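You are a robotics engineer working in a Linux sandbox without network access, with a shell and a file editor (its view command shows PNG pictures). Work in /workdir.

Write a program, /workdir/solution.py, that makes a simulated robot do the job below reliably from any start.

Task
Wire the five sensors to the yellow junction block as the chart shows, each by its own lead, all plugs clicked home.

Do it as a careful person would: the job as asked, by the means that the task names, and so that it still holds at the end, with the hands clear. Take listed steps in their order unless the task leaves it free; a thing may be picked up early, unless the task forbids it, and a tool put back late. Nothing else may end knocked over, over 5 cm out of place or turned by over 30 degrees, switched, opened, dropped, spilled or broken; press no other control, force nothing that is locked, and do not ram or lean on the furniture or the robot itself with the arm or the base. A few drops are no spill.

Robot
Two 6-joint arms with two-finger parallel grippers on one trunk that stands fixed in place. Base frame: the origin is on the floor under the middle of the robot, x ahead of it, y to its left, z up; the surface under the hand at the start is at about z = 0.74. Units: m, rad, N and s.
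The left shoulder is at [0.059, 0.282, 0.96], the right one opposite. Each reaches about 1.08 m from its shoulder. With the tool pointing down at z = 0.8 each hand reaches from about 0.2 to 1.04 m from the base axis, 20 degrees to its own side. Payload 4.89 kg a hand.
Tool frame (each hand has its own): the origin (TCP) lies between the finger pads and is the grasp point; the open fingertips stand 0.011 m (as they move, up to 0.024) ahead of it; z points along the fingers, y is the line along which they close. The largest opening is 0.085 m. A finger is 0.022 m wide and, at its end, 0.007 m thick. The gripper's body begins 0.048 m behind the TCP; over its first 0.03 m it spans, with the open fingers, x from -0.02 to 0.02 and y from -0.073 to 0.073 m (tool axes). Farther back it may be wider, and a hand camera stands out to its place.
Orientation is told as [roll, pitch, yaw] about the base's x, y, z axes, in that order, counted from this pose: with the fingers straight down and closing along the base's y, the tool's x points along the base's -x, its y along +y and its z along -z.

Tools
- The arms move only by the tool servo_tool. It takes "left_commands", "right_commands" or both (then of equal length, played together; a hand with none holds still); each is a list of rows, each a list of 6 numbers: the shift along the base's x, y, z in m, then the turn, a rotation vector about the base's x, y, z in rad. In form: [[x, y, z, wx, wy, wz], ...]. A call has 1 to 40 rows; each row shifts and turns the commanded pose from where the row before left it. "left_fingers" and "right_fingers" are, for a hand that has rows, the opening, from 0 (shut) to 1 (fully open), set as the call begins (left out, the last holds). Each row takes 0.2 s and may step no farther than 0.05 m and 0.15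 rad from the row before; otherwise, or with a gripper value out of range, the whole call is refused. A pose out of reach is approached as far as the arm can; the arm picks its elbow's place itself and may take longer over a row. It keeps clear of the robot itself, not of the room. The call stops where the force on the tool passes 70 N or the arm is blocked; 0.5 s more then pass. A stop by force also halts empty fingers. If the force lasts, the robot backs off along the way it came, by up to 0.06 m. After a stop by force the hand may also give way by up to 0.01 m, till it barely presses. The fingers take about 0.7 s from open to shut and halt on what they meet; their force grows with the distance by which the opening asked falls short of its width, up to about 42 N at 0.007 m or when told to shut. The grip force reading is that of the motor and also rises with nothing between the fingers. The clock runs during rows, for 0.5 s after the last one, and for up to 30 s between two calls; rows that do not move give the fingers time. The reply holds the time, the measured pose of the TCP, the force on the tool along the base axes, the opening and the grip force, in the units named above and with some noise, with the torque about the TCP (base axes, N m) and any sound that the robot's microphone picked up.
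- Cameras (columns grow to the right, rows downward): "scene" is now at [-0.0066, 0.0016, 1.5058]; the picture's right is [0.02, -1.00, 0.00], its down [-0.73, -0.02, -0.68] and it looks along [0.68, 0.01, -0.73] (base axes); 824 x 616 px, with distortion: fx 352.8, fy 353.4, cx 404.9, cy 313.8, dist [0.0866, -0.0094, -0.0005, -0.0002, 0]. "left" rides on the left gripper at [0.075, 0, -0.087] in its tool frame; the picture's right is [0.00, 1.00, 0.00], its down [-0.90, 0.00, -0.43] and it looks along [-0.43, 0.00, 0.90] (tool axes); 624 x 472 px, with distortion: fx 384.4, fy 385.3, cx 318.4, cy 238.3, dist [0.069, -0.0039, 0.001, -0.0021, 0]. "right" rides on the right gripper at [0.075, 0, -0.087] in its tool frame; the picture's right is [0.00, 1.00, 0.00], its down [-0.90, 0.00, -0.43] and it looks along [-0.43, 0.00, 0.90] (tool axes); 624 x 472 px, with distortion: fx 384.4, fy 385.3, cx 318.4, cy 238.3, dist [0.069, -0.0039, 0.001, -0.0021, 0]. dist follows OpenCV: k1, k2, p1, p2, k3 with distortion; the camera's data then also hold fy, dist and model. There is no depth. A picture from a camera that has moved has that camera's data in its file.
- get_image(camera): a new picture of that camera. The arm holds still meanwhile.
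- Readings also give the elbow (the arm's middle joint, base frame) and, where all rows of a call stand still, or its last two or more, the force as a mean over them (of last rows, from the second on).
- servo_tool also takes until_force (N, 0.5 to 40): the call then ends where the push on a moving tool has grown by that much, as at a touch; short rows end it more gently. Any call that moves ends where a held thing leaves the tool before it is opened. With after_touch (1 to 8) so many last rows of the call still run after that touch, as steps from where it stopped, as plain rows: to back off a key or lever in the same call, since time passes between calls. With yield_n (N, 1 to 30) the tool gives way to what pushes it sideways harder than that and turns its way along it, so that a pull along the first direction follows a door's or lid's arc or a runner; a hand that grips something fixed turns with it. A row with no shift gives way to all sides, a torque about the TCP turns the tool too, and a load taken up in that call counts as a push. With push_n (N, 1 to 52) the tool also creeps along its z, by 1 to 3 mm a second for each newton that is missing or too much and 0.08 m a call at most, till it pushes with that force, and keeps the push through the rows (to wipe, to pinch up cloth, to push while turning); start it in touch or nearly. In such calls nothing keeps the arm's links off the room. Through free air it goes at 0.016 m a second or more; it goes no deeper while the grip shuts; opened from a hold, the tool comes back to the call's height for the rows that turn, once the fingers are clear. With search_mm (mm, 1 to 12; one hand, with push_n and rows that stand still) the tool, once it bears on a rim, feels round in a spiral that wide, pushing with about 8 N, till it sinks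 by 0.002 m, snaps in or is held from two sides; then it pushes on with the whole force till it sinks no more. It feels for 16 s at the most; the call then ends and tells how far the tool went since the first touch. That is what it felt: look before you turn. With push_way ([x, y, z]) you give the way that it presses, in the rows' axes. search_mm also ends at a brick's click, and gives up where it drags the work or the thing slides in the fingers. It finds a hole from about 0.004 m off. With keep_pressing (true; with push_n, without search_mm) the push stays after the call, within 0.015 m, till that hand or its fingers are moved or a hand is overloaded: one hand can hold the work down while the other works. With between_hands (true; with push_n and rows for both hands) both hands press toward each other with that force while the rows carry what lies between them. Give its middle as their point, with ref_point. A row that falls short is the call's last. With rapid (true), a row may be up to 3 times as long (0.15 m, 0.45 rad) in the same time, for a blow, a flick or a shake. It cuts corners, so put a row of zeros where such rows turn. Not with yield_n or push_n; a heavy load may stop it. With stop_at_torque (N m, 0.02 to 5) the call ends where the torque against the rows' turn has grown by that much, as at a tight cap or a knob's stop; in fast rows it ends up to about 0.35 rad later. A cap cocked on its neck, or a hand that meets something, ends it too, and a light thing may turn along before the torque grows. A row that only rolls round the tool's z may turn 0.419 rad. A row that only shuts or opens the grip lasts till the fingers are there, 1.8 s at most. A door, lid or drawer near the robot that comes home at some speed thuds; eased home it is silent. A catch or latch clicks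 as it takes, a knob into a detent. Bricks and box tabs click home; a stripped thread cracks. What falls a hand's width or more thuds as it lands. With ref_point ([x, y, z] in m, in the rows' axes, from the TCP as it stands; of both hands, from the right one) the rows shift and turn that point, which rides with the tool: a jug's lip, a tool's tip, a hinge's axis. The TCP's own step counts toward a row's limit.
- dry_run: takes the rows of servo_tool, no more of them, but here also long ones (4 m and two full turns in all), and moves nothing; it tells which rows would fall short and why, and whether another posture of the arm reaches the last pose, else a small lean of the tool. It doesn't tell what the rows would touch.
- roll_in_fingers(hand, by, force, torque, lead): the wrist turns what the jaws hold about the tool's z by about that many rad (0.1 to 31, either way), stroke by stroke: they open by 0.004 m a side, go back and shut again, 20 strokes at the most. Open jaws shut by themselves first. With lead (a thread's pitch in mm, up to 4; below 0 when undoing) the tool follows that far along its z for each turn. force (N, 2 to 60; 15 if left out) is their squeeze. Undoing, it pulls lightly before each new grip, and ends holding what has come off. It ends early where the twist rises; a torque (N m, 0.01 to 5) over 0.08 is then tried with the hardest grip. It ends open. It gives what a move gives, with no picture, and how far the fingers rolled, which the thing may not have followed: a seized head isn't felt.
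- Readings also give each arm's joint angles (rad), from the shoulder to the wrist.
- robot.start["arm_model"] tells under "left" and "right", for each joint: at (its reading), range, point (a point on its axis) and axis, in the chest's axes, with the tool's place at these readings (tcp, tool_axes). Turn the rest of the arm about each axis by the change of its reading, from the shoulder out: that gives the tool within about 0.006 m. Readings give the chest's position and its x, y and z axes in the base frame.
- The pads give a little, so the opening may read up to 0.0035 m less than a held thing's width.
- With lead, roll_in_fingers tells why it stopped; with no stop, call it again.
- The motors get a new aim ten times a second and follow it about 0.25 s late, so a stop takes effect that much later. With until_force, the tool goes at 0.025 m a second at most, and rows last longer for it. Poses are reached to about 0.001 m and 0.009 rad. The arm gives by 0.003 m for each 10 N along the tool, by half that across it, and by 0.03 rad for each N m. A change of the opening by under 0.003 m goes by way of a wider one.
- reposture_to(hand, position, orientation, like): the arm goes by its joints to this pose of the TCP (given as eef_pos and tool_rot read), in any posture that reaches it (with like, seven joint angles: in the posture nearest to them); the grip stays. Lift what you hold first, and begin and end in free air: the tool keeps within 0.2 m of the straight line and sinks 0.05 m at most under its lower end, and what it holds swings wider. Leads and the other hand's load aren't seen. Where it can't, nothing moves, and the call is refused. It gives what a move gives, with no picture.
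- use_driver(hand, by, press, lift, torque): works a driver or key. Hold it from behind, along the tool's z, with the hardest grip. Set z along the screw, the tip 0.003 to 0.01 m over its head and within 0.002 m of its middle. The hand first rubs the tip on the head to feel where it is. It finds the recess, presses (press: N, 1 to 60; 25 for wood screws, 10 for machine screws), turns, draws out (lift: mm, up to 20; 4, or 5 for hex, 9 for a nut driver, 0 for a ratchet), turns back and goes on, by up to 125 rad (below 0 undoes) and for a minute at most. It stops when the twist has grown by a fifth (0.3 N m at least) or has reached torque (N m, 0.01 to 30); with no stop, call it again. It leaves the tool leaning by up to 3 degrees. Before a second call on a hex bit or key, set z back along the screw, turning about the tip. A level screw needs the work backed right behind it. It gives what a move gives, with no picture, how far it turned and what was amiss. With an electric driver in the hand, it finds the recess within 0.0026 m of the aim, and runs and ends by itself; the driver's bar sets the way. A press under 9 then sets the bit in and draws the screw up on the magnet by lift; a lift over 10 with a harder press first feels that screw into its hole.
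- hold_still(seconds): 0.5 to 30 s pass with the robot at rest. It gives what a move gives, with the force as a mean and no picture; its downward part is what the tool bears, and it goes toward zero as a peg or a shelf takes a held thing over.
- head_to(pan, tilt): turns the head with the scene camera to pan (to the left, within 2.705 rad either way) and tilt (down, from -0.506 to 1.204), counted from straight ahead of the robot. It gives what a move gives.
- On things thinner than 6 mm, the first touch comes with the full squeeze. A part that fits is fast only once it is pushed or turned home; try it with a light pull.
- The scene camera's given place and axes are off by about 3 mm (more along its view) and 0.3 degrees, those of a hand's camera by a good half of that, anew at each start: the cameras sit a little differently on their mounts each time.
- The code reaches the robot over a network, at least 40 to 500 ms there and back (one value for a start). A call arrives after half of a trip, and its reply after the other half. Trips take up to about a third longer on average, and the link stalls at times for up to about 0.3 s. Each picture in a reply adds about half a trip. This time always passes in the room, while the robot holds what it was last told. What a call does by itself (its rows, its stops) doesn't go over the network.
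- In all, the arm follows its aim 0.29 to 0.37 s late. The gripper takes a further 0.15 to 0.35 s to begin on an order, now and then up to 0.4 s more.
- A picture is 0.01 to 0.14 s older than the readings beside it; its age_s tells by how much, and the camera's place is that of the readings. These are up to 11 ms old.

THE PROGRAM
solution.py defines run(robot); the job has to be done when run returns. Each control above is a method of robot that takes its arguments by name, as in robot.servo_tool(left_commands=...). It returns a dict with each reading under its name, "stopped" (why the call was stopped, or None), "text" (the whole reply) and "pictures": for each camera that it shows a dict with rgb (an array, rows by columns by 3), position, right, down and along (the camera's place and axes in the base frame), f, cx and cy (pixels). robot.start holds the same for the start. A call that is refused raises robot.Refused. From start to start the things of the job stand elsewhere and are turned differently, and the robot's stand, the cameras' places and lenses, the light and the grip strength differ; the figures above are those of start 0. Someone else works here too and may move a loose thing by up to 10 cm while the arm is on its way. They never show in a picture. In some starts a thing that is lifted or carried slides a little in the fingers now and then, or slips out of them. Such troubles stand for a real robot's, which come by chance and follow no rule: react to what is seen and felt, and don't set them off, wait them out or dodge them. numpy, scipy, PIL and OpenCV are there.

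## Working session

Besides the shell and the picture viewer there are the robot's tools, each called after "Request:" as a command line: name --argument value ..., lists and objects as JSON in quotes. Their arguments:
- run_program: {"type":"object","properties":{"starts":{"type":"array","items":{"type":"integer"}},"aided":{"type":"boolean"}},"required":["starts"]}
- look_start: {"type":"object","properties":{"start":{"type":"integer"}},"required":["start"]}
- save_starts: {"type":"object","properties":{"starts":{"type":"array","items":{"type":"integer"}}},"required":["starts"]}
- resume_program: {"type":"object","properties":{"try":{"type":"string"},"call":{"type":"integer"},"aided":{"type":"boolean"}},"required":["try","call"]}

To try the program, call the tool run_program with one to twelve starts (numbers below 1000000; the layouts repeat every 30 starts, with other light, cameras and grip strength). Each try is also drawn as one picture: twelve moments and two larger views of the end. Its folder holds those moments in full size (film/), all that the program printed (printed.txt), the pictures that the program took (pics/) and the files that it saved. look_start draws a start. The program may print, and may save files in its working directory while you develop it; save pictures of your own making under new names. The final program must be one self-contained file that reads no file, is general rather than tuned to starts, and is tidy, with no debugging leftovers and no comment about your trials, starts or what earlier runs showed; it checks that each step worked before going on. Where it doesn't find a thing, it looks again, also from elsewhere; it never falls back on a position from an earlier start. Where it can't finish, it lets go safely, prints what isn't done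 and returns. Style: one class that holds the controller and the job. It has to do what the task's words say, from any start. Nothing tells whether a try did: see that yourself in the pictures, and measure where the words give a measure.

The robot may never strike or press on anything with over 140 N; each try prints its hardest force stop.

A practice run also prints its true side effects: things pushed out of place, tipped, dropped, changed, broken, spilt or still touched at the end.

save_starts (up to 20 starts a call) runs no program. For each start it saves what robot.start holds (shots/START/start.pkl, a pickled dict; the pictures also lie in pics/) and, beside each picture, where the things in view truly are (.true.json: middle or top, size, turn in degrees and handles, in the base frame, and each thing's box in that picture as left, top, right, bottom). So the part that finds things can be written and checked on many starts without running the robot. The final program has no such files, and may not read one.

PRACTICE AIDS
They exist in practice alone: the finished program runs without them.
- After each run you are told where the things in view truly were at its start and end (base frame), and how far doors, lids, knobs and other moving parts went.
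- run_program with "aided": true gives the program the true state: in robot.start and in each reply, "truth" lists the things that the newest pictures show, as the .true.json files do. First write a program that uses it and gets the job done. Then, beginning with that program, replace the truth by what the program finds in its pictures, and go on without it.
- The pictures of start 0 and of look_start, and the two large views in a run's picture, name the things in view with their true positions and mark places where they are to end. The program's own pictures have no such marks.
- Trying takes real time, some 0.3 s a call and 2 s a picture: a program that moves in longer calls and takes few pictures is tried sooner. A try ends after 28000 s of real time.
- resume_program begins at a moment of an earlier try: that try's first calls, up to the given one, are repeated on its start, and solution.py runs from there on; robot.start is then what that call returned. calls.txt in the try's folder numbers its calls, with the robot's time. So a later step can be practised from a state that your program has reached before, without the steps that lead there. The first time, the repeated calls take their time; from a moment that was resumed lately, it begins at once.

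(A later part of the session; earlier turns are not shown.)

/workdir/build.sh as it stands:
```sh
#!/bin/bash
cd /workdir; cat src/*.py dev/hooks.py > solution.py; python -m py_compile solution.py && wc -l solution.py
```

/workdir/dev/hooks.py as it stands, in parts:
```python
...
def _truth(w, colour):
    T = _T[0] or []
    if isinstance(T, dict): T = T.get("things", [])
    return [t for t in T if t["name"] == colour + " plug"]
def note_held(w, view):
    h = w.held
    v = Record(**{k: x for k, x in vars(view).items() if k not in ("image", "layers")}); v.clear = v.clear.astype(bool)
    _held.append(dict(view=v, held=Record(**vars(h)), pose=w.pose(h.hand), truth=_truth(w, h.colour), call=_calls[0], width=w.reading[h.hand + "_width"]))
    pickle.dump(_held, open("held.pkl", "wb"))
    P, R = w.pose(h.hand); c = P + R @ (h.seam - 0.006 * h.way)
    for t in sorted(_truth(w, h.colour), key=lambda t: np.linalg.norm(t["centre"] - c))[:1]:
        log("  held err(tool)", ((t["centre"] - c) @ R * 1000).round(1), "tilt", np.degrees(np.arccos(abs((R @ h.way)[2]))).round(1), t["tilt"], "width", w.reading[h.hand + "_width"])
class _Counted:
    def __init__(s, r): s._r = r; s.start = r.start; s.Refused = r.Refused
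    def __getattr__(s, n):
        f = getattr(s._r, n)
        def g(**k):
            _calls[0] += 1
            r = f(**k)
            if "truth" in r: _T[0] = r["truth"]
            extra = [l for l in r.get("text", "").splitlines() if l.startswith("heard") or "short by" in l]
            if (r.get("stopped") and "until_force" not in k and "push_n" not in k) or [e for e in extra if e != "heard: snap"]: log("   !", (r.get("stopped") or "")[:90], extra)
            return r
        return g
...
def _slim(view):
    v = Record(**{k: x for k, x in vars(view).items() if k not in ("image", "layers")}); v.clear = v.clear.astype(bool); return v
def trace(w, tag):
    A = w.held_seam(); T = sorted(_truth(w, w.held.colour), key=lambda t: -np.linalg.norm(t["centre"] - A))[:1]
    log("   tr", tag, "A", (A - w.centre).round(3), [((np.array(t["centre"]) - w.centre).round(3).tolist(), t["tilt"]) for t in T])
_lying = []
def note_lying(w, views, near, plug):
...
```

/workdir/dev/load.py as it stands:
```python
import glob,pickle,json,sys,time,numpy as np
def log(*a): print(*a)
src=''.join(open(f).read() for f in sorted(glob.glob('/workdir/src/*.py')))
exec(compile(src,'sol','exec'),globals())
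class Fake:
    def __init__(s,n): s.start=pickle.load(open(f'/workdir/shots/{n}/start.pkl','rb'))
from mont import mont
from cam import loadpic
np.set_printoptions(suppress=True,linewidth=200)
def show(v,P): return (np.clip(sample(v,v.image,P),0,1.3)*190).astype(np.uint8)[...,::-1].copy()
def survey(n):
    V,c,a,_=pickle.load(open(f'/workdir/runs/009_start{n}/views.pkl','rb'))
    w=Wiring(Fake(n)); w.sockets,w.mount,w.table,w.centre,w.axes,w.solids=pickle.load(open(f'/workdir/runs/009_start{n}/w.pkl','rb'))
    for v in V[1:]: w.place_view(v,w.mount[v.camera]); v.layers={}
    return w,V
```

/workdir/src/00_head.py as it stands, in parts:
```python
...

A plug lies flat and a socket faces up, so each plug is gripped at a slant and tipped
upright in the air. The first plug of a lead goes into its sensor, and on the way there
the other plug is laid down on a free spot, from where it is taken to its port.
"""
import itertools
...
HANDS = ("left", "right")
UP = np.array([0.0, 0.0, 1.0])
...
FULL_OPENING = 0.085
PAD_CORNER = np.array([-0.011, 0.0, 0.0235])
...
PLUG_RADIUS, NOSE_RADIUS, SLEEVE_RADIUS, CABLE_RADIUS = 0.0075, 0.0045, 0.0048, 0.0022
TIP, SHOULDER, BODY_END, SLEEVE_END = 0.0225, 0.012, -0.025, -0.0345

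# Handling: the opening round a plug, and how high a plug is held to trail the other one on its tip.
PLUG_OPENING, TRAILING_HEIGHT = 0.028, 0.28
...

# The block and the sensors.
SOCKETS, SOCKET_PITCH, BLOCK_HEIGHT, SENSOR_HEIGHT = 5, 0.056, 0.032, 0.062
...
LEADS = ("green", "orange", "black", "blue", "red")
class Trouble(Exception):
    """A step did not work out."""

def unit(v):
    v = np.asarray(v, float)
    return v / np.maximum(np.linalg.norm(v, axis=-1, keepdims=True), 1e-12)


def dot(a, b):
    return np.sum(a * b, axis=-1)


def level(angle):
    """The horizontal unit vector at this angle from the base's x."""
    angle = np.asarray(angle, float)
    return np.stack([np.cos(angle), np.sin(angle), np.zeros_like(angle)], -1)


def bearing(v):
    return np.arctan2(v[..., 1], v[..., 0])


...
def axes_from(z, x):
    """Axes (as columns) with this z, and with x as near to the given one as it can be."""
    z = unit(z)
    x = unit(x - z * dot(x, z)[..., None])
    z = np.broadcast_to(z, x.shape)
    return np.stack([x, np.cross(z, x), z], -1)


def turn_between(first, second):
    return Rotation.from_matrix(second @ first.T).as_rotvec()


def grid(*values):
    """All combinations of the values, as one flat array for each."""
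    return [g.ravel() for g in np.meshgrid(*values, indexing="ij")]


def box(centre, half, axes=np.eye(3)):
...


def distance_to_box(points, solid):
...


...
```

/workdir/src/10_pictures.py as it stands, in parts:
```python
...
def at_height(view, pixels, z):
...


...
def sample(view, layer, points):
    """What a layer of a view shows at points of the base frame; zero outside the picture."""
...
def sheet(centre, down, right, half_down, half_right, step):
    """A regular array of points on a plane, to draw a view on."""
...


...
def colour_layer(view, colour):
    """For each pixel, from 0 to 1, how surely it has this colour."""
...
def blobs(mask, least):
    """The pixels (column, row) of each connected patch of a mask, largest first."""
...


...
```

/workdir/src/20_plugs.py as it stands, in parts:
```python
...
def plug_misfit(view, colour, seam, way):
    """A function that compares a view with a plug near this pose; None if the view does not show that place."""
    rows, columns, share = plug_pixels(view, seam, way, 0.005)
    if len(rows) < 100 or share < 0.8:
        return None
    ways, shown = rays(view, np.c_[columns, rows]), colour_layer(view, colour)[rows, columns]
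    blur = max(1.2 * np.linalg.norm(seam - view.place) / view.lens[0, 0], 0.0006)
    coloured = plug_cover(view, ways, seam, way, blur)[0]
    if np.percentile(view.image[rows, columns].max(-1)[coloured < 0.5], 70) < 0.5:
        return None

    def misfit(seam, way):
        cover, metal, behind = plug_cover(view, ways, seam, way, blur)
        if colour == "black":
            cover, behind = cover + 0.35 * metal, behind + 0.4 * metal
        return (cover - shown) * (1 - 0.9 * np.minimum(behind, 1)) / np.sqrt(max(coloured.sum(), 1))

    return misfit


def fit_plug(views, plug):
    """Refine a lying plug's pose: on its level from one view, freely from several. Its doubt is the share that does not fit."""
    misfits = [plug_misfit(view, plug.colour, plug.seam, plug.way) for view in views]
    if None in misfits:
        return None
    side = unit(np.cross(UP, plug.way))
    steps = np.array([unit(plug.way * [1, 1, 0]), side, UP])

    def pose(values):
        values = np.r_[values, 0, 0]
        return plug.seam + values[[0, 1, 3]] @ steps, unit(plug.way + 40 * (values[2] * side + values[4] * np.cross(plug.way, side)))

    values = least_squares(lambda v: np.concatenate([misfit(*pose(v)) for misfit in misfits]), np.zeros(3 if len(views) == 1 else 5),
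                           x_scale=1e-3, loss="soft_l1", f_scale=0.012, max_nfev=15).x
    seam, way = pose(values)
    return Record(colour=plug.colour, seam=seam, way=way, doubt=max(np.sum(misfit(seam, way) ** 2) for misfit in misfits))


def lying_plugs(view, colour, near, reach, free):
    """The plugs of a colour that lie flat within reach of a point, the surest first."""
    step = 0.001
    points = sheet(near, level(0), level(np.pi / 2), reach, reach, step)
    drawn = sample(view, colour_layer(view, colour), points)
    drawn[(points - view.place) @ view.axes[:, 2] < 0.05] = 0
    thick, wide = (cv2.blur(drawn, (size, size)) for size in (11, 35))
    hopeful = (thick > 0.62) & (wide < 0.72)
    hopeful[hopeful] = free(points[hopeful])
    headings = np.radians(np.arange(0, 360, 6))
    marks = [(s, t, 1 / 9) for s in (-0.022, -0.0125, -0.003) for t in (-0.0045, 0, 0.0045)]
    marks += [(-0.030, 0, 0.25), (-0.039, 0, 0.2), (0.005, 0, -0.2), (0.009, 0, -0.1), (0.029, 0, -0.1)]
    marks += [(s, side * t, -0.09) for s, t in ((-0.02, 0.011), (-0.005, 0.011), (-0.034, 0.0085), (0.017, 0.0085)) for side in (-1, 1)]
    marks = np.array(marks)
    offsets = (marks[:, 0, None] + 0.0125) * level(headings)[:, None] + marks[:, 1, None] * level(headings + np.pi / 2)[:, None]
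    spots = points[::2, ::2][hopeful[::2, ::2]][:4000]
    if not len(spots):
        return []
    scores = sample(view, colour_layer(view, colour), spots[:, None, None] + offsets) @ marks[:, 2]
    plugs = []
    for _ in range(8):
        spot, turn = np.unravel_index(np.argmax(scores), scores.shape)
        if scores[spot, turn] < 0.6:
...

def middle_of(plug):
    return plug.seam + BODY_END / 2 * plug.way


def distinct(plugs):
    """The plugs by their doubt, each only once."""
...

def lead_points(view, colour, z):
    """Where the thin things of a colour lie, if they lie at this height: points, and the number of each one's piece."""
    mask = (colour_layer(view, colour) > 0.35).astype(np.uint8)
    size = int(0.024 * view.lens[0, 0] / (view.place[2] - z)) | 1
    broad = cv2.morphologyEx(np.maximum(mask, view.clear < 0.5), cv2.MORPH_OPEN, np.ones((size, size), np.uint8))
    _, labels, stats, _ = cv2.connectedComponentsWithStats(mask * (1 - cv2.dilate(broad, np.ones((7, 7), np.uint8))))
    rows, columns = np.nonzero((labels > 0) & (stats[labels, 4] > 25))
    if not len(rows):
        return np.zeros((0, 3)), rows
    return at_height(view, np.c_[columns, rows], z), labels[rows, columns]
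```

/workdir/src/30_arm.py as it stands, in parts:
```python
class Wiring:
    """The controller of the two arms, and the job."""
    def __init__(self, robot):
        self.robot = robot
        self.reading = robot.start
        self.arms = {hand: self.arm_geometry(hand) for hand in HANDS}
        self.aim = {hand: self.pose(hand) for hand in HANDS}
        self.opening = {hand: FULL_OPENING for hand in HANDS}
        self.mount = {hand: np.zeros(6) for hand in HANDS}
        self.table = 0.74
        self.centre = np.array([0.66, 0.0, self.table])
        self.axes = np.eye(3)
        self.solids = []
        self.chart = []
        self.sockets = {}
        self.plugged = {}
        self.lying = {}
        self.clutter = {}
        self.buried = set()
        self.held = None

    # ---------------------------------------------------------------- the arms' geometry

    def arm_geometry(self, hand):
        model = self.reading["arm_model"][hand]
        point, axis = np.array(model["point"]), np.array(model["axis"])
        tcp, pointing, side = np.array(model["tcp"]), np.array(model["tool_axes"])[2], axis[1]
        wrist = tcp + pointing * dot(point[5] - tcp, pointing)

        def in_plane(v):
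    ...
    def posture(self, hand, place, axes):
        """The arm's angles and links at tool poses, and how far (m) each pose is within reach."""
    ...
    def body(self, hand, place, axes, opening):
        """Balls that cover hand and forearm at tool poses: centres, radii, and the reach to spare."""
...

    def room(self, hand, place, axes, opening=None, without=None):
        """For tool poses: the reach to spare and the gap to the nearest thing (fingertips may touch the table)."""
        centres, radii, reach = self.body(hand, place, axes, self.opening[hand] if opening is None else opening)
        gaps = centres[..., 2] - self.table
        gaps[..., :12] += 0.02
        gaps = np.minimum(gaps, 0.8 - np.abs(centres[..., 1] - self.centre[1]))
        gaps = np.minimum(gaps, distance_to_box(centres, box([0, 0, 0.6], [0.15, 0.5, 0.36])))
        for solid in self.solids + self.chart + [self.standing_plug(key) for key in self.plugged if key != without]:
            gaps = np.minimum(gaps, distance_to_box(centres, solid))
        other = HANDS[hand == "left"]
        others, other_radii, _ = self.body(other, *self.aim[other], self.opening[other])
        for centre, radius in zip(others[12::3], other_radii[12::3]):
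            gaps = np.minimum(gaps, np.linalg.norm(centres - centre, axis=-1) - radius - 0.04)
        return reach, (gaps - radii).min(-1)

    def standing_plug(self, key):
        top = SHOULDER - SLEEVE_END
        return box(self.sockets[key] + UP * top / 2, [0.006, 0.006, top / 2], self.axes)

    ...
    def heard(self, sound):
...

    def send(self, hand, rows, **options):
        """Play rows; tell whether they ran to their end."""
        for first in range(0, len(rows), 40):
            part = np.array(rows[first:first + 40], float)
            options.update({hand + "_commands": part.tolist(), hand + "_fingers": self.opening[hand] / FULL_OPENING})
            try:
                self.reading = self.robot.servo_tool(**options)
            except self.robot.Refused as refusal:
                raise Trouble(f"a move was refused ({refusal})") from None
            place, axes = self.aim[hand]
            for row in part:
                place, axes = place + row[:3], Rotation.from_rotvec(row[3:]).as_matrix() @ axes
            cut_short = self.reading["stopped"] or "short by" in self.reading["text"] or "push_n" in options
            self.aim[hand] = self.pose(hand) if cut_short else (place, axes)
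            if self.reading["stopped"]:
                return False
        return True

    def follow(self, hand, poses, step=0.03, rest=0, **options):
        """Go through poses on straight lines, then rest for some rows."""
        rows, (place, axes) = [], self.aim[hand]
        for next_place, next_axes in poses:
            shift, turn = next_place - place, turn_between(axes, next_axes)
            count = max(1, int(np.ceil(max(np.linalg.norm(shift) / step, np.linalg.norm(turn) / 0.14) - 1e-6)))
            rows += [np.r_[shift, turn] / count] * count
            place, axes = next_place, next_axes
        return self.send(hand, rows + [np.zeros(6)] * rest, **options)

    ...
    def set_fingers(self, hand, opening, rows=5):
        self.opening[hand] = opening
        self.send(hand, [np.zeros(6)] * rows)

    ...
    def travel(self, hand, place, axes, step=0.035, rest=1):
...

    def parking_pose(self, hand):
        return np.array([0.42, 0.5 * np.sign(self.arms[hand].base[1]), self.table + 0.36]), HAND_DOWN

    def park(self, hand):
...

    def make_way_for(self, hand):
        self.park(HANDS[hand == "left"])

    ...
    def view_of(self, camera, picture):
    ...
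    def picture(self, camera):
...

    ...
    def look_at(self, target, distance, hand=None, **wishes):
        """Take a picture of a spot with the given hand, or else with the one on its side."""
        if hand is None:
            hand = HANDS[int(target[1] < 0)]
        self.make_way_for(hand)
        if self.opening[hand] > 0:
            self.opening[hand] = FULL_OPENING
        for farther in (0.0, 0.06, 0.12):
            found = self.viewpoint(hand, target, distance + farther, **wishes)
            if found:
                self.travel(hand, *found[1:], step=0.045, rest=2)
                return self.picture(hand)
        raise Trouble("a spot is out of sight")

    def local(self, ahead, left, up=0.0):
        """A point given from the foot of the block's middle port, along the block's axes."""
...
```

View /workdir/v/a.png

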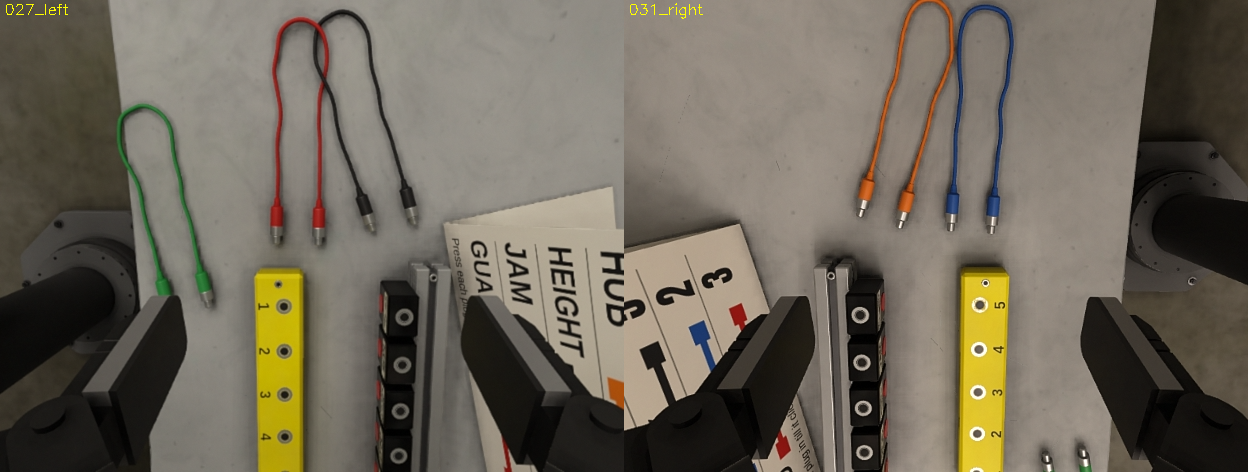

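```bash
cd /workdir; mkdir -p old; cp -r src old/src_L; python - <<'EOF'
import re
p='src/00_head.py'; s=open(p).read()
s=s.replace('''A plug lies flat and a socket faces up, so each plug is gripped at a slant and tipped
upright in the air. The first plug of a lead goes into its sensor, and on the way there
the other plug is laid down on a free spot, from where it is taken to its port.
''','''A plug lies flat and a socket faces up, so one hand grips a plug at a slant and tips it
upright in the air. It lifts the lead till the other plug hangs free, and the other hand
takes that one. Then one plug goes into the sensor and the other into the port.
''')
a=s.index('# Handling: the opening'); b=s.index('# The block and the sensors.')
s=s[:a]+'''# Handling: the opening round a plug, the usual grip on it (tool frame), and how far below
# one plug's seam the other one's hangs.
PLUG_OPENING, HANG = 0.028, 0.3425
USUAL_GRIP = Record(seam=np.array([0.003, 0.0, 0.0255]), way=np.array([np.sin(0.61), 0.0, np.cos(0.61)]))

# The table's front edge and its sides, from the block's middle port.
TABLE_FRONT, TABLE_SIDE = -0.176, 0.75

'''+s[b:]
s=s.replace('''def unit(v):''','''def other_hand(hand):
    return HANDS[hand == "left"]


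def side_of(hand):
    return 1 if hand == "left" else -1


def unit(v):''')
open(p,'w').write(s)

p='src/20_plugs.py'; s=open(p).read()
s=s.replace('''    if np.percentile(view.image[rows, columns].max(-1)[coloured < 0.5], 70) < 0.5:
        return None
''','''    if colour == "black" and np.percentile(view.image[rows, columns].max(-1)[coloured < 0.5], 70) < 0.6:
        return None
''')
a=s.index('def fit_plug'); b=s.index('def middle_of')
s=s[:a]+'''def fit_plug(views, plug):
    """Refine a plug's pose: on its level from one view, freely from several. Its doubt is the share that does not fit."""
    misfits = [plug_misfit(view, plug.colour, plug.seam, plug.way) for view in views]
    if None in misfits:
        return None
    third, side, way = axes_from(plug.way, UP if abs(plug.way[2]) < 0.7 else level(0)).T

    def pose(values):
        along, aside, turn, up, tilt = np.r_[values, 0, 0][:5]
        return plug.seam + along * way + aside * side + up * third, unit(way + 40 * (turn * side + tilt * third))

    values = least_squares(lambda v: np.concatenate([misfit(*pose(v)) for misfit in misfits]), np.zeros(3 if len(views) == 1 else 5),
                           x_scale=1e-3, loss="soft_l1", f_scale=0.012, max_nfev=15).x
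    seam, way = pose(values)
    return Record(colour=plug.colour, seam=seam, way=way, doubt=max(np.sum(misfit(seam, way) ** 2) for misfit in misfits))


def plug_score(view, colour, middles, ways):
    """How well a view fits plugs that have the middles of their bodies at these points."""
    marks = [(s, t, 1 / 9) for s in (-0.0095, 0, 0.0095) for t in (-0.0045, 0, 0.0045)]
    marks += [(-0.0175, 0, 0.25), (-0.0265, 0, 0.2), (0.0175, 0, -0.2), (0.0215, 0, -0.1), (0.0415, 0, -0.1)]
    marks += [(s, k * t, -0.09) for s, t in ((-0.0075, 0.011), (0.0075, 0.011), (-0.0215, 0.0085), (0.0295, 0.0085)) for k in (-1, 1)]
    along, across, weights = np.array(marks).T
    sides = unit(np.cross(ways, middles - view.place))
    points = middles[..., None, :] + along[:, None] * ways[..., None, :] + across[:, None] * sides[..., None, :]
    return sample(view, colour_layer(view, colour), points) @ weights


def lying_plugs(view, colour, near, reach, free):
    """The plugs of a colour that lie flat within reach of a point, the surest first."""
    points = sheet(near, level(0), level(np.pi / 2), reach, reach, 0.001)
    drawn = sample(view, colour_layer(view, colour), points)
    drawn[(points - view.place) @ view.axes[:, 2] < 0.05] = 0
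    thick, wide = (cv2.blur(drawn, (size, size))[::2, ::2] for size in (11, 35))
    spots = points[::2, ::2][(thick > 0.62) & (wide < 0.72)]
    spots = spots[free(spots)][:4000]
    if not len(spots):
        return []
    ways = level(np.radians(np.arange(0, 360, 6)))
    scores = plug_score(view, colour, spots[:, None], ways)
    plugs = []
    for _ in range(8):
        spot, turn = np.unravel_index(np.argmax(scores), scores.shape)
        if scores[spot, turn] < 0.6:
            break
        scores[np.linalg.norm(spots - spots[spot], axis=1) < 0.014] = 0
        plugs += [fit_plug([view], Record(colour=colour, seam=spots[spot] - BODY_END / 2 * way, way=way)) for way in (ways[turn], -ways[turn])]
    return distinct(plug for plug in plugs if plug and plug.doubt < (0.2 if colour == "black" else 0.3) and free(middle_of(plug)))


def hanging_plug(views, colour, near):
    """The plug of a colour that hangs near a point, or None."""
    steps = np.arange(-0.075, 0.076, 0.003)
    middles = near + np.stack(grid(steps, steps, steps), -1)
    for view in views:
        middles = middles[sample(view, colour_layer(view, colour), middles) > 0.6]
        if not len(middles):
            return None
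    scores = np.min([plug_score(view, colour, middles, -UP) for view in views], 0)
    plug = Record(colour=colour, seam=middles[scores.argmax()] + BODY_END / 2 * UP, way=-UP)
    for _ in range(2):
        plug = plug and fit_plug(views, plug)
    return plug if scores.max() > 0.6 else None


'''+s[b:]
a=s.index('def lead_points')
s=s[:a]+'''def lead_points(view, colour, z):
    """Where the thin things of a colour lie, if they lie at this height."""
    mask = (colour_layer(view, colour) > 0.35).astype(np.uint8)
    size = int(0.024 * view.lens[0, 0] / (view.place[2] - z)) | 1
    broad = cv2.morphologyEx(np.maximum(mask, view.clear < 0.5), cv2.MORPH_OPEN, np.ones((size, size), np.uint8))
    pieces = blobs(mask * (1 - cv2.dilate(broad, np.ones((7, 7), np.uint8))), 25)
    return at_height(view, np.concatenate(pieces), z) if pieces else np.zeros((0, 3))


def lies_free(view, plugs):
    """Whether a view shows nothing lying across the cable between two plugs."""
    mask = (colour_layer(view, plugs[0].colour) > 0.35) | (view.clear < 0.5)
    mask[[0, -1]] = mask[:, [0, -1]] = True
    labels = cv2.connectedComponents(mask.astype(np.uint8))[1].astype(np.float32)
    ends = sample(view, labels, np.array([middle_of(plug) for plug in plugs]))
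    return len(plugs) == 2 and abs(ends[0] - ends[1]) < 0.01
'''
open(p,'w').write(s)

p='src/30_arm.py'; s=open(p).read()
a=s.index('        self.lying = {}'); b=s.index('    # ------------',a)
s=s[:a]+'''        self.held = {}
        self.hanging = []
        self.misses = []
        self.spots = []

'''+s[b:]
a=s.index('    def room('); b=s.index('    def standing_plug')
s=s[:a]+'''    def room(self, hand, place, axes, opening=None, without=None, beside=None):
        """For tool poses, beside those of the other hand: the reach to spare and the gap to the nearest thing."""
        centres, radii, reach = self.body(hand, place, axes, self.opening[hand] if opening is None else opening)
        gaps = centres[..., 2] - self.table
        gaps[..., :12] += 0.02
        gaps = np.minimum(gaps, TABLE_SIDE + 0.05 - np.abs(centres[..., 1] - self.centre[1]))
        trunk = box([0, 0, 0.6], [0.15, 0.5, 0.36])
        for solid in [trunk] + self.solids + self.chart + self.hanging + [self.standing_plug(key) for key in self.plugged if key != without]:
            gaps = np.minimum(gaps, distance_to_box(centres, solid))
        other = other_hand(hand)
        others, other_radii, _ = self.body(other, *(beside or self.aim[other]), self.opening[other])
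        for k in range(10, len(other_radii)):
            gaps = np.minimum(gaps, np.linalg.norm(centres - others[..., k, None, :], axis=-1) - other_radii[k] - 0.02)
        return reach, (gaps - radii).min(-1)

'''+s[b:]
a=s.index('    def send('); b=s.index('    def follow')
s=s[:a]+'''    def send(self, moves, **options):
        """Play rows, given for one hand or for both; tell whether they ran to their end."""
        for first in range(0, max(map(len, moves.values())), 40):
            parts = {hand: np.array(rows[first:first + 40], float) for hand, rows in moves.items()}
            for hand, rows in parts.items():
                options.update({hand + "_commands": rows.tolist(), hand + "_fingers": self.opening[hand] / FULL_OPENING})
            try:
                self.reading = self.robot.servo_tool(**options)
            except self.robot.Refused as refusal:
                raise Trouble(f"a move was refused ({refusal})") from None
            cut_short = self.reading["stopped"] or "short by" in self.reading["text"] or "push_n" in options
            for hand, rows in parts.items():
                place, axes = self.aim[hand]
                for row in rows:
                    place, axes = place + row[:3], Rotation.from_rotvec(row[3:]).as_matrix() @ axes
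                self.aim[hand] = self.pose(hand) if cut_short else (place, axes)
            if self.reading["stopped"]:
                return False
        return True

'''+s[b:]
s=s.replace("return self.send(hand, rows + [np.zeros(6)] * rest, **options)","return self.send({hand: rows + [np.zeros(6)] * rest}, **options)")
s=s.replace("self.send(hand, [np.zeros(6)] * rows)","self.send({hand: [np.zeros(6)] * rows})")
s=s.replace('self.park(HANDS[hand == "left"])','self.park(other_hand(hand))')
s=s.replace("0.5 * np.sign(self.arms[hand].base[1])","0.5 * side_of(hand)")
s=s.replace('''        if self.opening[hand] > 0:
            self.opening[hand] = FULL_OPENING
''','''        self.opening[hand] = FULL_OPENING
''')
open(p,'w').write(s)
EOF
cat > src/50_find.py <<'EOF'

    # ---------------------------------------------------------------- finding a lead on the table

    def on_open_table(self, points, eye):
        """Which points are on the table, and neither in nor behind the block, the sensors or the chart."""
        ahead, left, _ = np.moveaxis((points - self.centre) @ self.axes, -1, 0)
        free = (ahead > TABLE_FRONT) & (ahead < 0.55) & (np.abs(left) < TABLE_SIDE)
        toward = unit(eye - points)
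        for solid, along in itertools.product(self.solids + self.chart[:1], (0, 0.015, 0.03, 0.05, 0.075)):
            free &= distance_to_box(points + along * toward, solid) > 0.002
        return free

    def plugs_in(self, view, colour, near, reach):
        near = np.r_[near[:2], self.table + PLUG_RADIUS]
        return lying_plugs(view, colour, near, reach, lambda points: self.on_open_table(points, view.place))

    def cable_in(self, view, colour):
        points = lead_points(view, colour, self.table + CABLE_RADIUS)
        return points[self.on_open_table(points, view.place)]

    def look_over(self, spot, distance):
        """Look down on a part of the table, with the fingers toward the block."""
        downward = -np.sign(dot(spot - self.centre, self.axes[:, 1])) * np.pi / 2
        return self.look_at(np.r_[spot[:2], self.table], distance, downward=downward, raised=0.2)

    def choose_plug(self, colours):
        """Look over the table, spot by spot, for the best plug to begin one of these leads with."""
        fallback = None
        for spot in list(self.spots):
            try:
                view = self.look_over(self.local(*spot[:2]), spot[2])
            except Trouble:
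                continue
            cables = {colour: self.cable_in(view, colour) for colour in LEADS}
            plans = []
            for colour in colours:
                plugs = self.plugs_in(view, colour, self.local(*spot[:2]), 0.26)[:2]
                others = np.concatenate([points for other, points in cables.items() if other != colour])
                for plan in self.grasp_plans(plugs, others):
                    plan.cost += 0 if lies_free(view, plugs) else 4
                    plans.append(plan)
                log("  seen", colour, len(plugs), plugs and lies_free(view, plugs), min([p.cost for p in plans if p.plug.colour == colour] + [99]))
            if plans:
                if spot in self.spots[:2]:
                    self.spots.sort(key=lambda other: other != spot)
                return min(plans, key=lambda plan: plan.cost)
        raise Trouble("no loose plug is to be seen that can be gripped")
EOF
cat > src/60_grasp.py <<'EOF'

    # ---------------------------------------------------------------- picking a plug up

    def grasp_pose(self, plug, slant):
        """The tool pose that has the pads on both sides of a lying plug's body, their corners just over the table."""
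        depth = PLUG_RADIUS - 0.0012
        touching = -depth / np.tan(slant), min(depth * np.tan(slant), (0.022 - depth * np.cos(slant)) / np.sin(slant))
        axes = axes_from(np.cos(slant) * plug.way - np.sin(slant) * UP, plug.way + UP)
        corner = plug.seam - (0.0115 + np.mean(touching)) * plug.way - depth * UP
        return corner - axes @ PAD_CORNER, axes

    def finger_room(self, plug, others):
        """How far the nearest foreign cable or plug is from where the fingers go down."""
        footprint = box(plug.seam - 0.012 * plug.way, [0.011, PLUG_OPENING / 2 + 0.006, 0.05], axes_from(UP, plug.way))
        return distance_to_box(others, footprint).min(initial=0.02)

    def grasp_plans(self, plugs, others):
        """The ways to grip one of a lead's plugs, each with its cost."""
        plans = []
        for plug, hand in itertools.product(plugs, HANDS):
            twins = [middle_of(twin) + along * twin.way for twin in plugs if twin is not plug for along in (-0.02, 0, 0.02, 0.035)]
            room = self.finger_room(plug, np.array([*others, *twins]).reshape(-1, 3))
            missed = sum(np.linalg.norm(plug.seam - miss) < 0.015 for miss in self.misses)
            for slant, opening in itertools.product(np.radians([30, 35, 42, 50, 60, 72, 85]), (PLUG_OPENING, 0.022)):
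                place, axes = self.grasp_pose(plug, slant)
                places = np.array([place, place - 0.06 * axes[:, 2], place + 0.08 * UP])
                reach, gap = self.room(hand, places, np.array([axes] * 3), opening, beside=self.parking_pose(other_hand(hand)))
                if reach.min() < 0.006 or gap.min() < 0.001:
                    continue
                cost = 2 * abs(slant - 0.62) + 100 * (PLUG_OPENING - opening) + 120 * max(0.008 - gap.min(), 0)
                cost += 20 * max(0.04 - reach.min(), 0) + 0.5 * abs(self.posture(hand, place, axes).angles[2])
                cost += 3 * abs(place[1] - self.arms[hand].base[1]) + 3 * plug.doubt + 150 * max(0.004 - room, 0) + 2 * missed
                plans.append(Record(cost=cost, plug=plug, hand=hand, slant=slant, opening=opening))
        return plans

    def settle(self, hand, place, axes, tolerance=0.0004):
        """Correct the aim till the tool is measured at a pose."""
        for _ in range(3):
            now, now_axes = self.pose(hand)
            shift, turn = place - now, turn_between(now_axes, axes)
            if np.linalg.norm(shift) < tolerance and np.linalg.norm(turn) < 0.006:
                return
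            if np.linalg.norm(shift) > 0.015 or np.linalg.norm(turn) > 0.1:
                raise Trouble(f"the {hand} hand does not get to its pose")
            self.send({hand: [np.r_[shift, turn], np.zeros(6)]})

    def pick(self, plan):
        """Look at a lying plug again from close by, grip it and lift it."""
        hand, near = plan.hand, plan.plug
        self.misses.append(near.seam)
        self.make_way_for(hand)
        place, axes = self.grasp_pose(near, plan.slant)
        self.opening[hand] = plan.opening + 0.012
        self.travel(hand, place - 0.06 * axes[:, 2], axes, rest=2)
        view = self.picture(hand)
        seen = [plug for plug in self.plugs_in(view, near.colour, near.seam, 0.06)
                if np.linalg.norm(middle_of(plug) - middle_of(near)) < 0.022 and dot(plug.way, near.way) > 0.75]
        if not seen:
            raise Trouble(f"the {near.colour} plug is not where it was")
        note_lying(self, [view], near, seen[0])
        place, axes = self.grasp_pose(seen[0], plan.slant)
        self.opening[hand] = plan.opening
        above = place - 0.008 * axes[:, 2] + 0.004 * UP
        self.follow(hand, [(above, axes)], step=0.012, rest=2)
        self.settle(hand, above, axes, 0.0008)
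        self.shift(hand, place - above, step=0.003, until_force=6, rest=1)
        log("  down", (self.pose(hand)[0] - place).round(4), self.force(hand), bool(self.reading["stopped"]))
        sound = plan.slant < 0.8 and seen[0].doubt < 0.15 and np.linalg.norm(self.pose(hand)[0] - place) < 0.003
        self.grip(hand, seen[0], sound)
        self.shift(hand, 0.08 * UP, step=0.015)
        self.check_grips()
        self.misses.pop()

    def grip(self, hand, plug, sound=True):
        """Shut the fingers on a plug, and note how it sits in them and whether that will do for plugging in."""
        self.set_fingers(hand, 0.0, rows=6)
        place, axes = self.pose(hand)
        self.held[hand] = Record(colour=plug.colour, seam=(plug.seam - place) @ axes * [1, 0, 1],
                                 way=unit(plug.way @ axes * [1, 0, 1]), sound=sound, failures=0)
        log("  grip", hand, self.reading[hand + "_width"], self.reading[hand + "_finger_force"], self.held[hand])
        if not self.holding(hand):
            self.let_go(hand)
            raise Trouble(f"the {plug.colour} plug was not gripped well")
        note_held(self, hand, self.picture(hand), "grip")

    def holding(self, hand):
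        return 0.0125 < self.reading[hand + "_width"] < 0.0168

    def check_grips(self):
        for hand in self.held:
            if not self.holding(hand):
                raise Trouble(f"the {self.held[hand].colour} plug has slipped out of the {hand} hand")

    def let_go(self, hand):
        """Open the fingers a little and draw back along them."""
        del self.held[hand]
        self.set_fingers(hand, PLUG_OPENING, rows=4)
        self.shift(hand, -0.06 * self.aim[hand][1][:, 2] + 0.012 * UP, step=0.015)
EOF
cat > src/65_hang.py <<'EOF'

    # ---------------------------------------------------------------- carrying a lead, and passing it between the hands

    @staticmethod
    def leaning(hand, spread):
        """The bearing of a hand that leans this far from the robot's way toward its own side."""
        return np.pi - side_of(hand) * spread

    @staticmethod
    def upright_pose(grip, seam, toward):
        """The tool pose that has a gripped plug tip down with its seam at a point, the hand leaning toward a bearing."""
        axes = axes_from(-UP, level(toward)) @ axes_from(grip.way, -UP).T
        return seam - axes @ grip.seam, axes

    def stance(self, hand):
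        """Where a hand aims to have its plug's seam, and the bearing toward which it leans."""
        place, axes = self.aim[hand]
        return place + axes @ self.held[hand].seam, bearing(-axes[:, 2]) % (2 * np.pi)

    def carry(self, goals, step=0.02, rest=0):
        """Take the plug of one hand, or those of both together, upright to new stances."""
        starts = {hand: self.stance(hand) for hand in goals}
        count = 1 + int(max(max(np.linalg.norm(goals[hand][0] - seam) / step, abs(goals[hand][1] - toward) / 0.1)
                            for hand, (seam, toward) in starts.items()))
        shares, moves, poses = np.arange(1, count + 1) / count, {}, {}
        for hand, (seam, toward) in starts.items():
            poses[hand] = self.upright_pose(self.held[hand], seam + shares[:, None] * (goals[hand][0] - seam), toward + shares * (goals[hand][1] - toward))
            line = [self.aim[hand], *zip(*poses[hand])]
            moves[hand] = [np.r_[b[0] - a[0], turn_between(a[1], b[1])] for a, b in zip(line, line[1:])] + [np.zeros(6)] * rest
        for hand in goals:
            reach, gap = self.room(hand, *poses[hand], beside=poses.get(other_hand(hand)))
            if reach.min() < 0.01 or gap.min() < 0.005:
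                log("   tight", hand, reach.min(), gap.min(), reach.argmin(), gap.argmin(), count)
        finished = self.send(moves)
        self.check_grips()
        if not finished:
            raise Trouble(f"a hand was stopped: {self.reading['stopped']}")

    def abreast(self, middle):
        """Stances for both hands side by side."""
        return {hand: (middle + 0.09 * side_of(hand) * self.axes[:, 1], self.leaning(hand, 0.9)) for hand in HANDS}

    def watching_poses(self, seam, toward):
        """The two poses from which a hand measures a hanging plug."""
        return [self.upright_pose(USUAL_GRIP, seam + 0.1 * level(toward + turn) + 0.045 * UP, toward + turn) for turn in (0.42, -0.42)]

    def meeting(self, keeper):
        """Stances over the open table for a hand that lets a lead hang, and for the other hand at the lead's lower plug."""
        taker, spreads = other_hand(keeper), np.array([0.2, 0.5, 0.8, 1.1, 1.4])
        sides = np.arange(0.12, 0.41, 0.04)
        ahead, left, high, own, theirs = grid(np.arange(-0.08, 0.13, 0.04), np.r_[sides, -sides], (0.115, 0.15), spreads, spreads)
        low = self.centre + np.c_[ahead, left, high] @ self.axes.T
        stances = {keeper: (low + HANG * UP + 0.02 * level(self.leaning(keeper, own)), self.leaning(keeper, own)),
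                   taker: (low, self.leaning(taker, theirs))}
        above = self.upright_pose(self.held[keeper], *stances[keeper])
        below = [self.upright_pose(self.held.get(taker, USUAL_GRIP), *stances[taker]), *self.watching_poses(*stances[taker])]
        reach = np.min([self.posture(keeper, *above).reach] + [self.posture(taker, *pose).reach for pose in below], 0)
        cost = 3 * np.linalg.norm((low - self.aim[keeper][0])[:, :2], axis=1) + 0.5 * np.abs(own - 0.8) + 0.5 * np.abs(theirs - 0.8) + 3 * high
        cost += 10 * np.maximum(0.24 - np.abs(left), 0) + 8 * np.maximum(-ahead, 0) + 30 * np.maximum(0.06 - reach, 0) + 100 * (reach < 0.015)
        best = np.argsort(cost)[:400]
        above, below = tuple(part[best] for part in above), [tuple(part[best] for part in pose) for pose in below]
        gap = np.min([self.room(taker, *pose, opening=0.06, beside=above)[1] for pose in below], 0)
        cost = cost[best] + 40 * np.maximum(0.05 - gap, 0)
        log("  meeting", [a[best[cost.argmin()]].round(3) for a in (ahead, left, high, own, theirs, reach)], gap[cost.argmin()], cost.min())
        return {hand: tuple(part[best[cost.argmin()]] for part in stance) for hand, stance in stances.items()}

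    def let_hang(self, keeper):
        """Lift a lead by one plug till the other hangs free; give the stance for the hand that is to take it."""
        self.make_way_for(keeper)
        stances, grip = self.meeting(keeper), self.held[keeper]
        (top, toward), here = stances[keeper], self.stance(keeper)[0]
        for share in (0.0, 0.3, 0.6, 1.0):
            pose = self.upright_pose(grip, np.r_[(here + share * (top - here))[:2], max(here[2], self.table + 0.27)], toward)
            if self.posture(keeper, *pose).reach > 0.03:
                break
        self.travel(keeper, *pose, step=0.015, rest=0)
        self.check_grips()
        self.carry({keeper: (top + 0.6 * (self.stance(keeper)[0] - top) * [1, 1, 0] - 0.06 * UP, toward)}, step=0.012)
        self.carry({keeper: (top, toward)}, step=0.01)
        return stances[other_hand(keeper)]

    def take_hanging(self, hand, seam, toward):
        """Measure the plug that hangs near a point, from two sides and then from close by, and grip it."""
        colour = self.held[other_hand(hand)].colour
        self.hanging = [box(seam + 0.14 * UP, [0.025, 0.025, 0.17])]
        self.opening[hand] = 0.06
        views = []
        for pose in self.watching_poses(seam, toward)[::-side_of(hand)]:
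            self.travel(hand, *pose, rest=3 if views else 12)
            self.check_grips()
            views.append(self.picture(hand))
        self.hanging = []
        plug = hanging_plug(views, colour, seam)
        note_hanging(self, views, seam, plug)
        if plug is None or plug.doubt > 0.3:
            raise Trouble(f"the hanging {colour} plug is not seen clearly")
        self.opening[hand] = 0.042
        self.follow(hand, [self.upright_pose(USUAL_GRIP, plug.seam + 0.045 * level(toward), toward)], step=0.02, rest=2)
        views.append(self.picture(hand))
        plug = fit_plug(views, plug)
        note_hanging(self, views, seam, plug)
        if plug is None or plug.doubt > 0.25 or plug.way[2] > -0.95:
            raise Trouble(f"the {colour} plug does not hang still")
        plug.way = -UP
        pose = self.upright_pose(USUAL_GRIP, plug.seam, toward)
        self.follow(hand, [pose], step=0.01, rest=2)
        self.settle(hand, *pose, 0.0008)
        self.check_grips()
        self.grip(hand, plug)

    def give_up(self, giver):
        """With both plugs held, let one hang from the other and open the fingers round it."""
        keeper = other_hand(giver)
        stances = self.meeting(keeper)
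        low, toward = stances[giver]
        self.carry(self.abreast((self.stance(giver)[0] + self.stance(keeper)[0]) * [0.5, 0.5, 0] + (self.table + 0.28) * UP))
        self.carry(self.abreast(np.r_[low[:2], self.table + 0.28]), step=0.025)
        self.carry({keeper: stances[keeper], giver: (low + 0.012 * UP, toward)})
        del self.held[giver]
        self.set_fingers(giver, 0.06)
        self.shift(giver, 0.1 * level(toward), step=0.015)
        return stances[giver]
EOF
cat > src/70_insert.py <<'EOF'

    # ---------------------------------------------------------------- plugging in

    def leaning_at(self, hand, grip, key, opening=PLUG_OPENING):
        """The best bearing for a hand with this grip at a socket, or None if it has no room there."""
        spread = np.radians(np.arange(-45, 121, 7.5))
        toward, beside = self.leaning(hand, spread), self.parking_pose(other_hand(hand))
        reach, gap = self.room(hand, *self.upright_pose(grip, self.sockets[key] + SHOULDER * UP, toward), opening, key, beside)
        reach = np.minimum(reach, self.posture(hand, *self.upright_pose(grip, self.sockets[key] + 0.14 * UP, toward)).reach)
        cost = np.abs(spread - 0.8) + 60 * np.maximum(0.018 - gap, 0) + 20 * np.maximum(0.04 - reach, 0)
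        cost[(reach < 0.008) | (gap < 0.002)] = np.inf
        log("  leaning", hand, key, np.degrees(spread[cost.argmin()]), gap[cost.argmin()], reach[cost.argmin()])
        return toward[cost.argmin()] if np.isfinite(cost.min()) else None

    def depth_in(self, hand, key):
        """How deep the tip of a hand's plug is under a socket's face."""
        place, axes = self.pose(hand)
        return self.sockets[key][2] - (place + axes @ self.held[hand].seam)[2] + TIP

    def unload(self, hand):
        """Give way till the tool bears hardly any force."""
        for _ in range(3):
            force = self.force(hand)
            if np.linalg.norm(force) < 2:
                return
            self.send({hand: [np.r_[np.clip(0.00022 * force, -0.006, 0.006), 0, 0, 0], np.zeros(6)]})

    def plug_in(self, hand, key, toward):
        """Push a hand's plug into a socket till it clicks, try it with a light pull, and let go."""
        socket, grip = self.sockets[key], self.held[hand]
        self.carry({hand: (socket + (TIP + 0.02) * UP, toward)}, step=0.012, rest=2)
        note_held(self, hand, self.picture(hand), "over")
        pose = self.upright_pose(grip, socket + (TIP + 0.004) * UP, toward)
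        self.follow(hand, [pose], step=0.008, rest=2)
        self.settle(hand, *pose)
        self.shift(hand, -0.012 * UP, step=0.001, until_force=6)
        log("  touch", round(self.depth_in(hand, key), 4), self.force(hand))
        self.check_grips()
        if self.depth_in(hand, key) > 0.003:
            self.shift(hand, -0.022 * UP, step=0.001, until_force=22)
        else:
            tip = self.aim[hand][1] @ (grip.seam + TIP * grip.way)
            self.send({hand: [np.zeros(6)] * 5}, push_n=25, search_mm=6, push_way=[0, 0, -1], ref_point=tip.tolist())
        clicked = self.heard("snap")
        log("  push", clicked, round(self.depth_in(hand, key), 4), self.force(hand), (self.stance(hand)[0] - socket)[:2].round(4))
        self.unload(hand)
        depth = self.depth_in(hand, key)
        fast = not self.shift(hand, 0.008 * UP, step=0.001, until_force=4)
        log("  pull", fast, round(depth, 4), round(self.depth_in(hand, key), 4), self.force(hand))
        if not (fast and (clicked or depth > 0.0085)) or self.heard("pop"):
            grip.failures += 1
            grip.sound = grip.failures < 2
            self.shift(hand, 0.03 * UP, step=0.003)
            raise Trouble(f"the {grip.colour} plug did not click home")
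        self.unload(hand)
        self.plugged[key] = grip.colour
        self.let_go(hand)

    def unplug(self, hand, key):
        """Grip a plug that stands in a socket, and pull it out."""
        toward = self.leaning_at(hand, USUAL_GRIP, key)
        if toward is None:
            raise Trouble(f"the {hand} hand has no room at a {key[0]}")
        plug = Record(colour=self.plugged[key], seam=self.sockets[key] + SHOULDER * UP, way=-UP)
        place, axes = self.upright_pose(USUAL_GRIP, plug.seam, toward)
        self.opening[hand] = PLUG_OPENING
        self.travel(hand, place - 0.06 * axes[:, 2], axes)
        self.follow(hand, [(place, axes)], step=0.006, rest=2, until_force=10)
        self.settle(hand, place, axes, 0.0008)
        self.grip(hand, plug)
        self.shift(hand, 0.03 * UP, step=0.002, until_force=25)
        if self.depth_in(hand, key) > 0 or not self.holding(hand):
            self.unload(hand)
            self.let_go(hand)
            raise Trouble(f"the {plug.colour} plug does not come out")
        del self.plugged[key]
        self.carry({hand: (plug.seam + 0.1 * UP, toward)})
EOF
cat > src/80_job.py <<'EOF'

    # ---------------------------------------------------------------- the job

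    def waiting_stance(self, hand, key):
        """Where a hand holds its plug while the other hand works at a socket."""
        left = dot(self.sockets[key] - self.centre, self.axes[:, 1])
        return self.local(0.05, left + 0.2 * side_of(hand), 0.2), self.leaning(hand, 1.0)

    def connect_first(self, keys):
        """With both plugs of a lead held, plug the one for the sensor in; a bad grip is first made anew."""
        keys = dict(zip(HANDS, sorted(keys, key=lambda key: -dot(self.sockets[key], self.axes[:, 1]))))
        bearings = {hand: self.leaning_at(hand, self.held[hand], keys[hand]) for hand in HANDS}
        for hand in HANDS:
            if not self.held[hand].sound or bearings[hand] is None:
                return self.take_hanging(hand, *self.give_up(hand))
        hand = next(hand for hand in HANDS if keys[hand][0] == "sensor")
        other, socket = other_hand(hand), self.sockets[keys[hand]]
        if np.linalg.norm(self.stance(hand)[0] - socket) > 0.1:
            self.carry(self.abreast((self.stance(hand)[0] + self.stance(other)[0]) * [0.5, 0.5, 0] + (self.table + 0.26) * UP))
            self.carry({hand: (socket + 0.15 * UP, bearings[hand]), other: self.waiting_stance(other, keys[hand])}, step=0.025)
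        self.plug_in(hand, keys[hand], bearings[hand])

    def connect_second(self, hand, key, tied):
        """Plug the held plug of a lead in, whose other plug stands in a socket."""
        toward = self.leaning_at(hand, self.held[hand], key)
        if toward is None or not self.held[hand].sound:
            self.carry({hand: self.waiting_stance(hand, tied)})
            return self.unplug(other_hand(hand), tied)
        self.make_way_for(hand)
        if np.linalg.norm(self.stance(hand)[0] - self.sockets[key]) > 0.1:
            self.carry({hand: (self.sockets[key] + 0.16 * UP, toward)})
        self.plug_in(hand, key, toward)

    def next_step(self, wiring):
        """Do what comes next, going by what the hands hold and what is plugged in."""
        begun = [grip.colour for grip in self.held.values()]
        begun += [colour for colour, keys in wiring.items() if sum(key in self.plugged for key in keys) == 1]
        if not begun:
            plan = self.choose_plug([colour for colour in wiring if colour not in self.plugged.values()])
            log("PICK", plan)
            return self.pick(plan)
        free, tied = sorted(wiring[begun[0]], key=lambda key: key in self.plugged)
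        log("STEP", begun[0], list(self.held), tied in self.plugged)
        if len(self.held) == 2:
            self.connect_first(wiring[begun[0]])
        elif not self.held:
            hand = HANDS[int(self.sockets[tied][1] < 0)]
            self.make_way_for(hand)
            self.unplug(hand, tied)
        elif tied in self.plugged:
            self.connect_second(next(iter(self.held)), free, tied)
        else:
            keeper = next(iter(self.held))
            self.take_hanging(other_hand(keeper), *self.let_hang(keeper))

    def recover(self):
        """After a step that failed: note what has slipped out, and draw empty hands back."""
        self.hanging = []
        for hand in HANDS:
            if hand in self.held and not self.holding(hand):
                del self.held[hand]
            if hand not in self.held:
                self.opening[hand] = max(self.opening[hand], PLUG_OPENING)
                self.shift(hand, -0.06 * self.aim[hand][1][:, 2], step=0.015)

    def do_job(self):
        wiring = self.survey()
        self.spots = [(0.03, 0.31, 0.52), (0.03, -0.31, 0.52)]
        self.spots += [(ahead, side * left, 0.42) for ahead, left in ((-0.05, 0.1), (0.18, 0.36), (-0.05, 0.42), (0.05, 0.58)) for side in (1, -1)]
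        failures = 0
        while failures < 6 and len(self.plugged) < 2 * len(wiring):
            try:
                self.next_step(wiring)
            except Trouble as trouble:
                log("TROUBLE", trouble)
                failures += 1
                self.recover()
        if not self.held:
            self.look_at(self.local(0.06, 0, 0.06), 0.4, "left", downward=1.57)
            for hand in HANDS:
                self.park(hand)


def run(robot):
    Wiring(robot).do_job()
EOF
python - <<'EOF'
p='/workdir/dev/hooks.py'; s=open(p).read()
a=s.index('def note_held'); b=s.index('class _Counted')
s=s[:a]+'''def note_held(w, hand, view, tag):
    h = w.held[hand]
    _held.append(dict(view=_slim(view), held=Record(**vars(h)), hand=hand, tag=tag, pose=w.pose(hand), truth=_truth(w, h.colour), call=_calls[0], width=w.reading[hand + "_width"]))
    pickle.dump(_held, open("held.pkl", "wb"))
    P, R = w.pose(hand); c = P + R @ (h.seam - 0.006 * h.way)
    for t in sorted(_truth(w, h.colour), key=lambda t: np.linalg.norm(t["centre"] - c))[:1]:
        log("  held", tag, ((t["centre"] - c) @ R * 1000).round(1), "tilt", np.degrees(np.arccos(abs((R @ h.way)[2]))).round(1), t["tilt"], "width", w.reading[hand + "_width"])
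_hang = []
def note_hanging(w, views, seam, plug):
    colour = next(iter(w.held.values())).colour
    T = sorted(_truth(w, colour), key=lambda t: np.linalg.norm(t["centre"] - seam))[:1]
    _hang.append(dict(views=[_slim(v) for v in views], seam=seam, plug=plug, truth=T, colour=colour))
    pickle.dump(_hang, open("hang.pkl", "wb"))
    if plug and T:
        log("  hang off", ((plug.seam - seam) * 1000).round(0), "err", ((plug.seam - 0.006 * plug.way - T[0]["centre"]) * 1000).round(1), "tilt", np.degrees(np.arccos(abs(plug.way[2]))).round(1), T[0]["tilt"], "doubt", plug.doubt)
    else: log("  hang", plug, seam, [(t["centre"], t["tilt"]) for t in T])
'''+s[b:]
a=s.index('def trace'); b=s.index('_lying = []')
s=s[:a]+s[b:]
open(p,'w').write(s)
EOF
./build.sh; cat > dev/t5.py <<'EOF'
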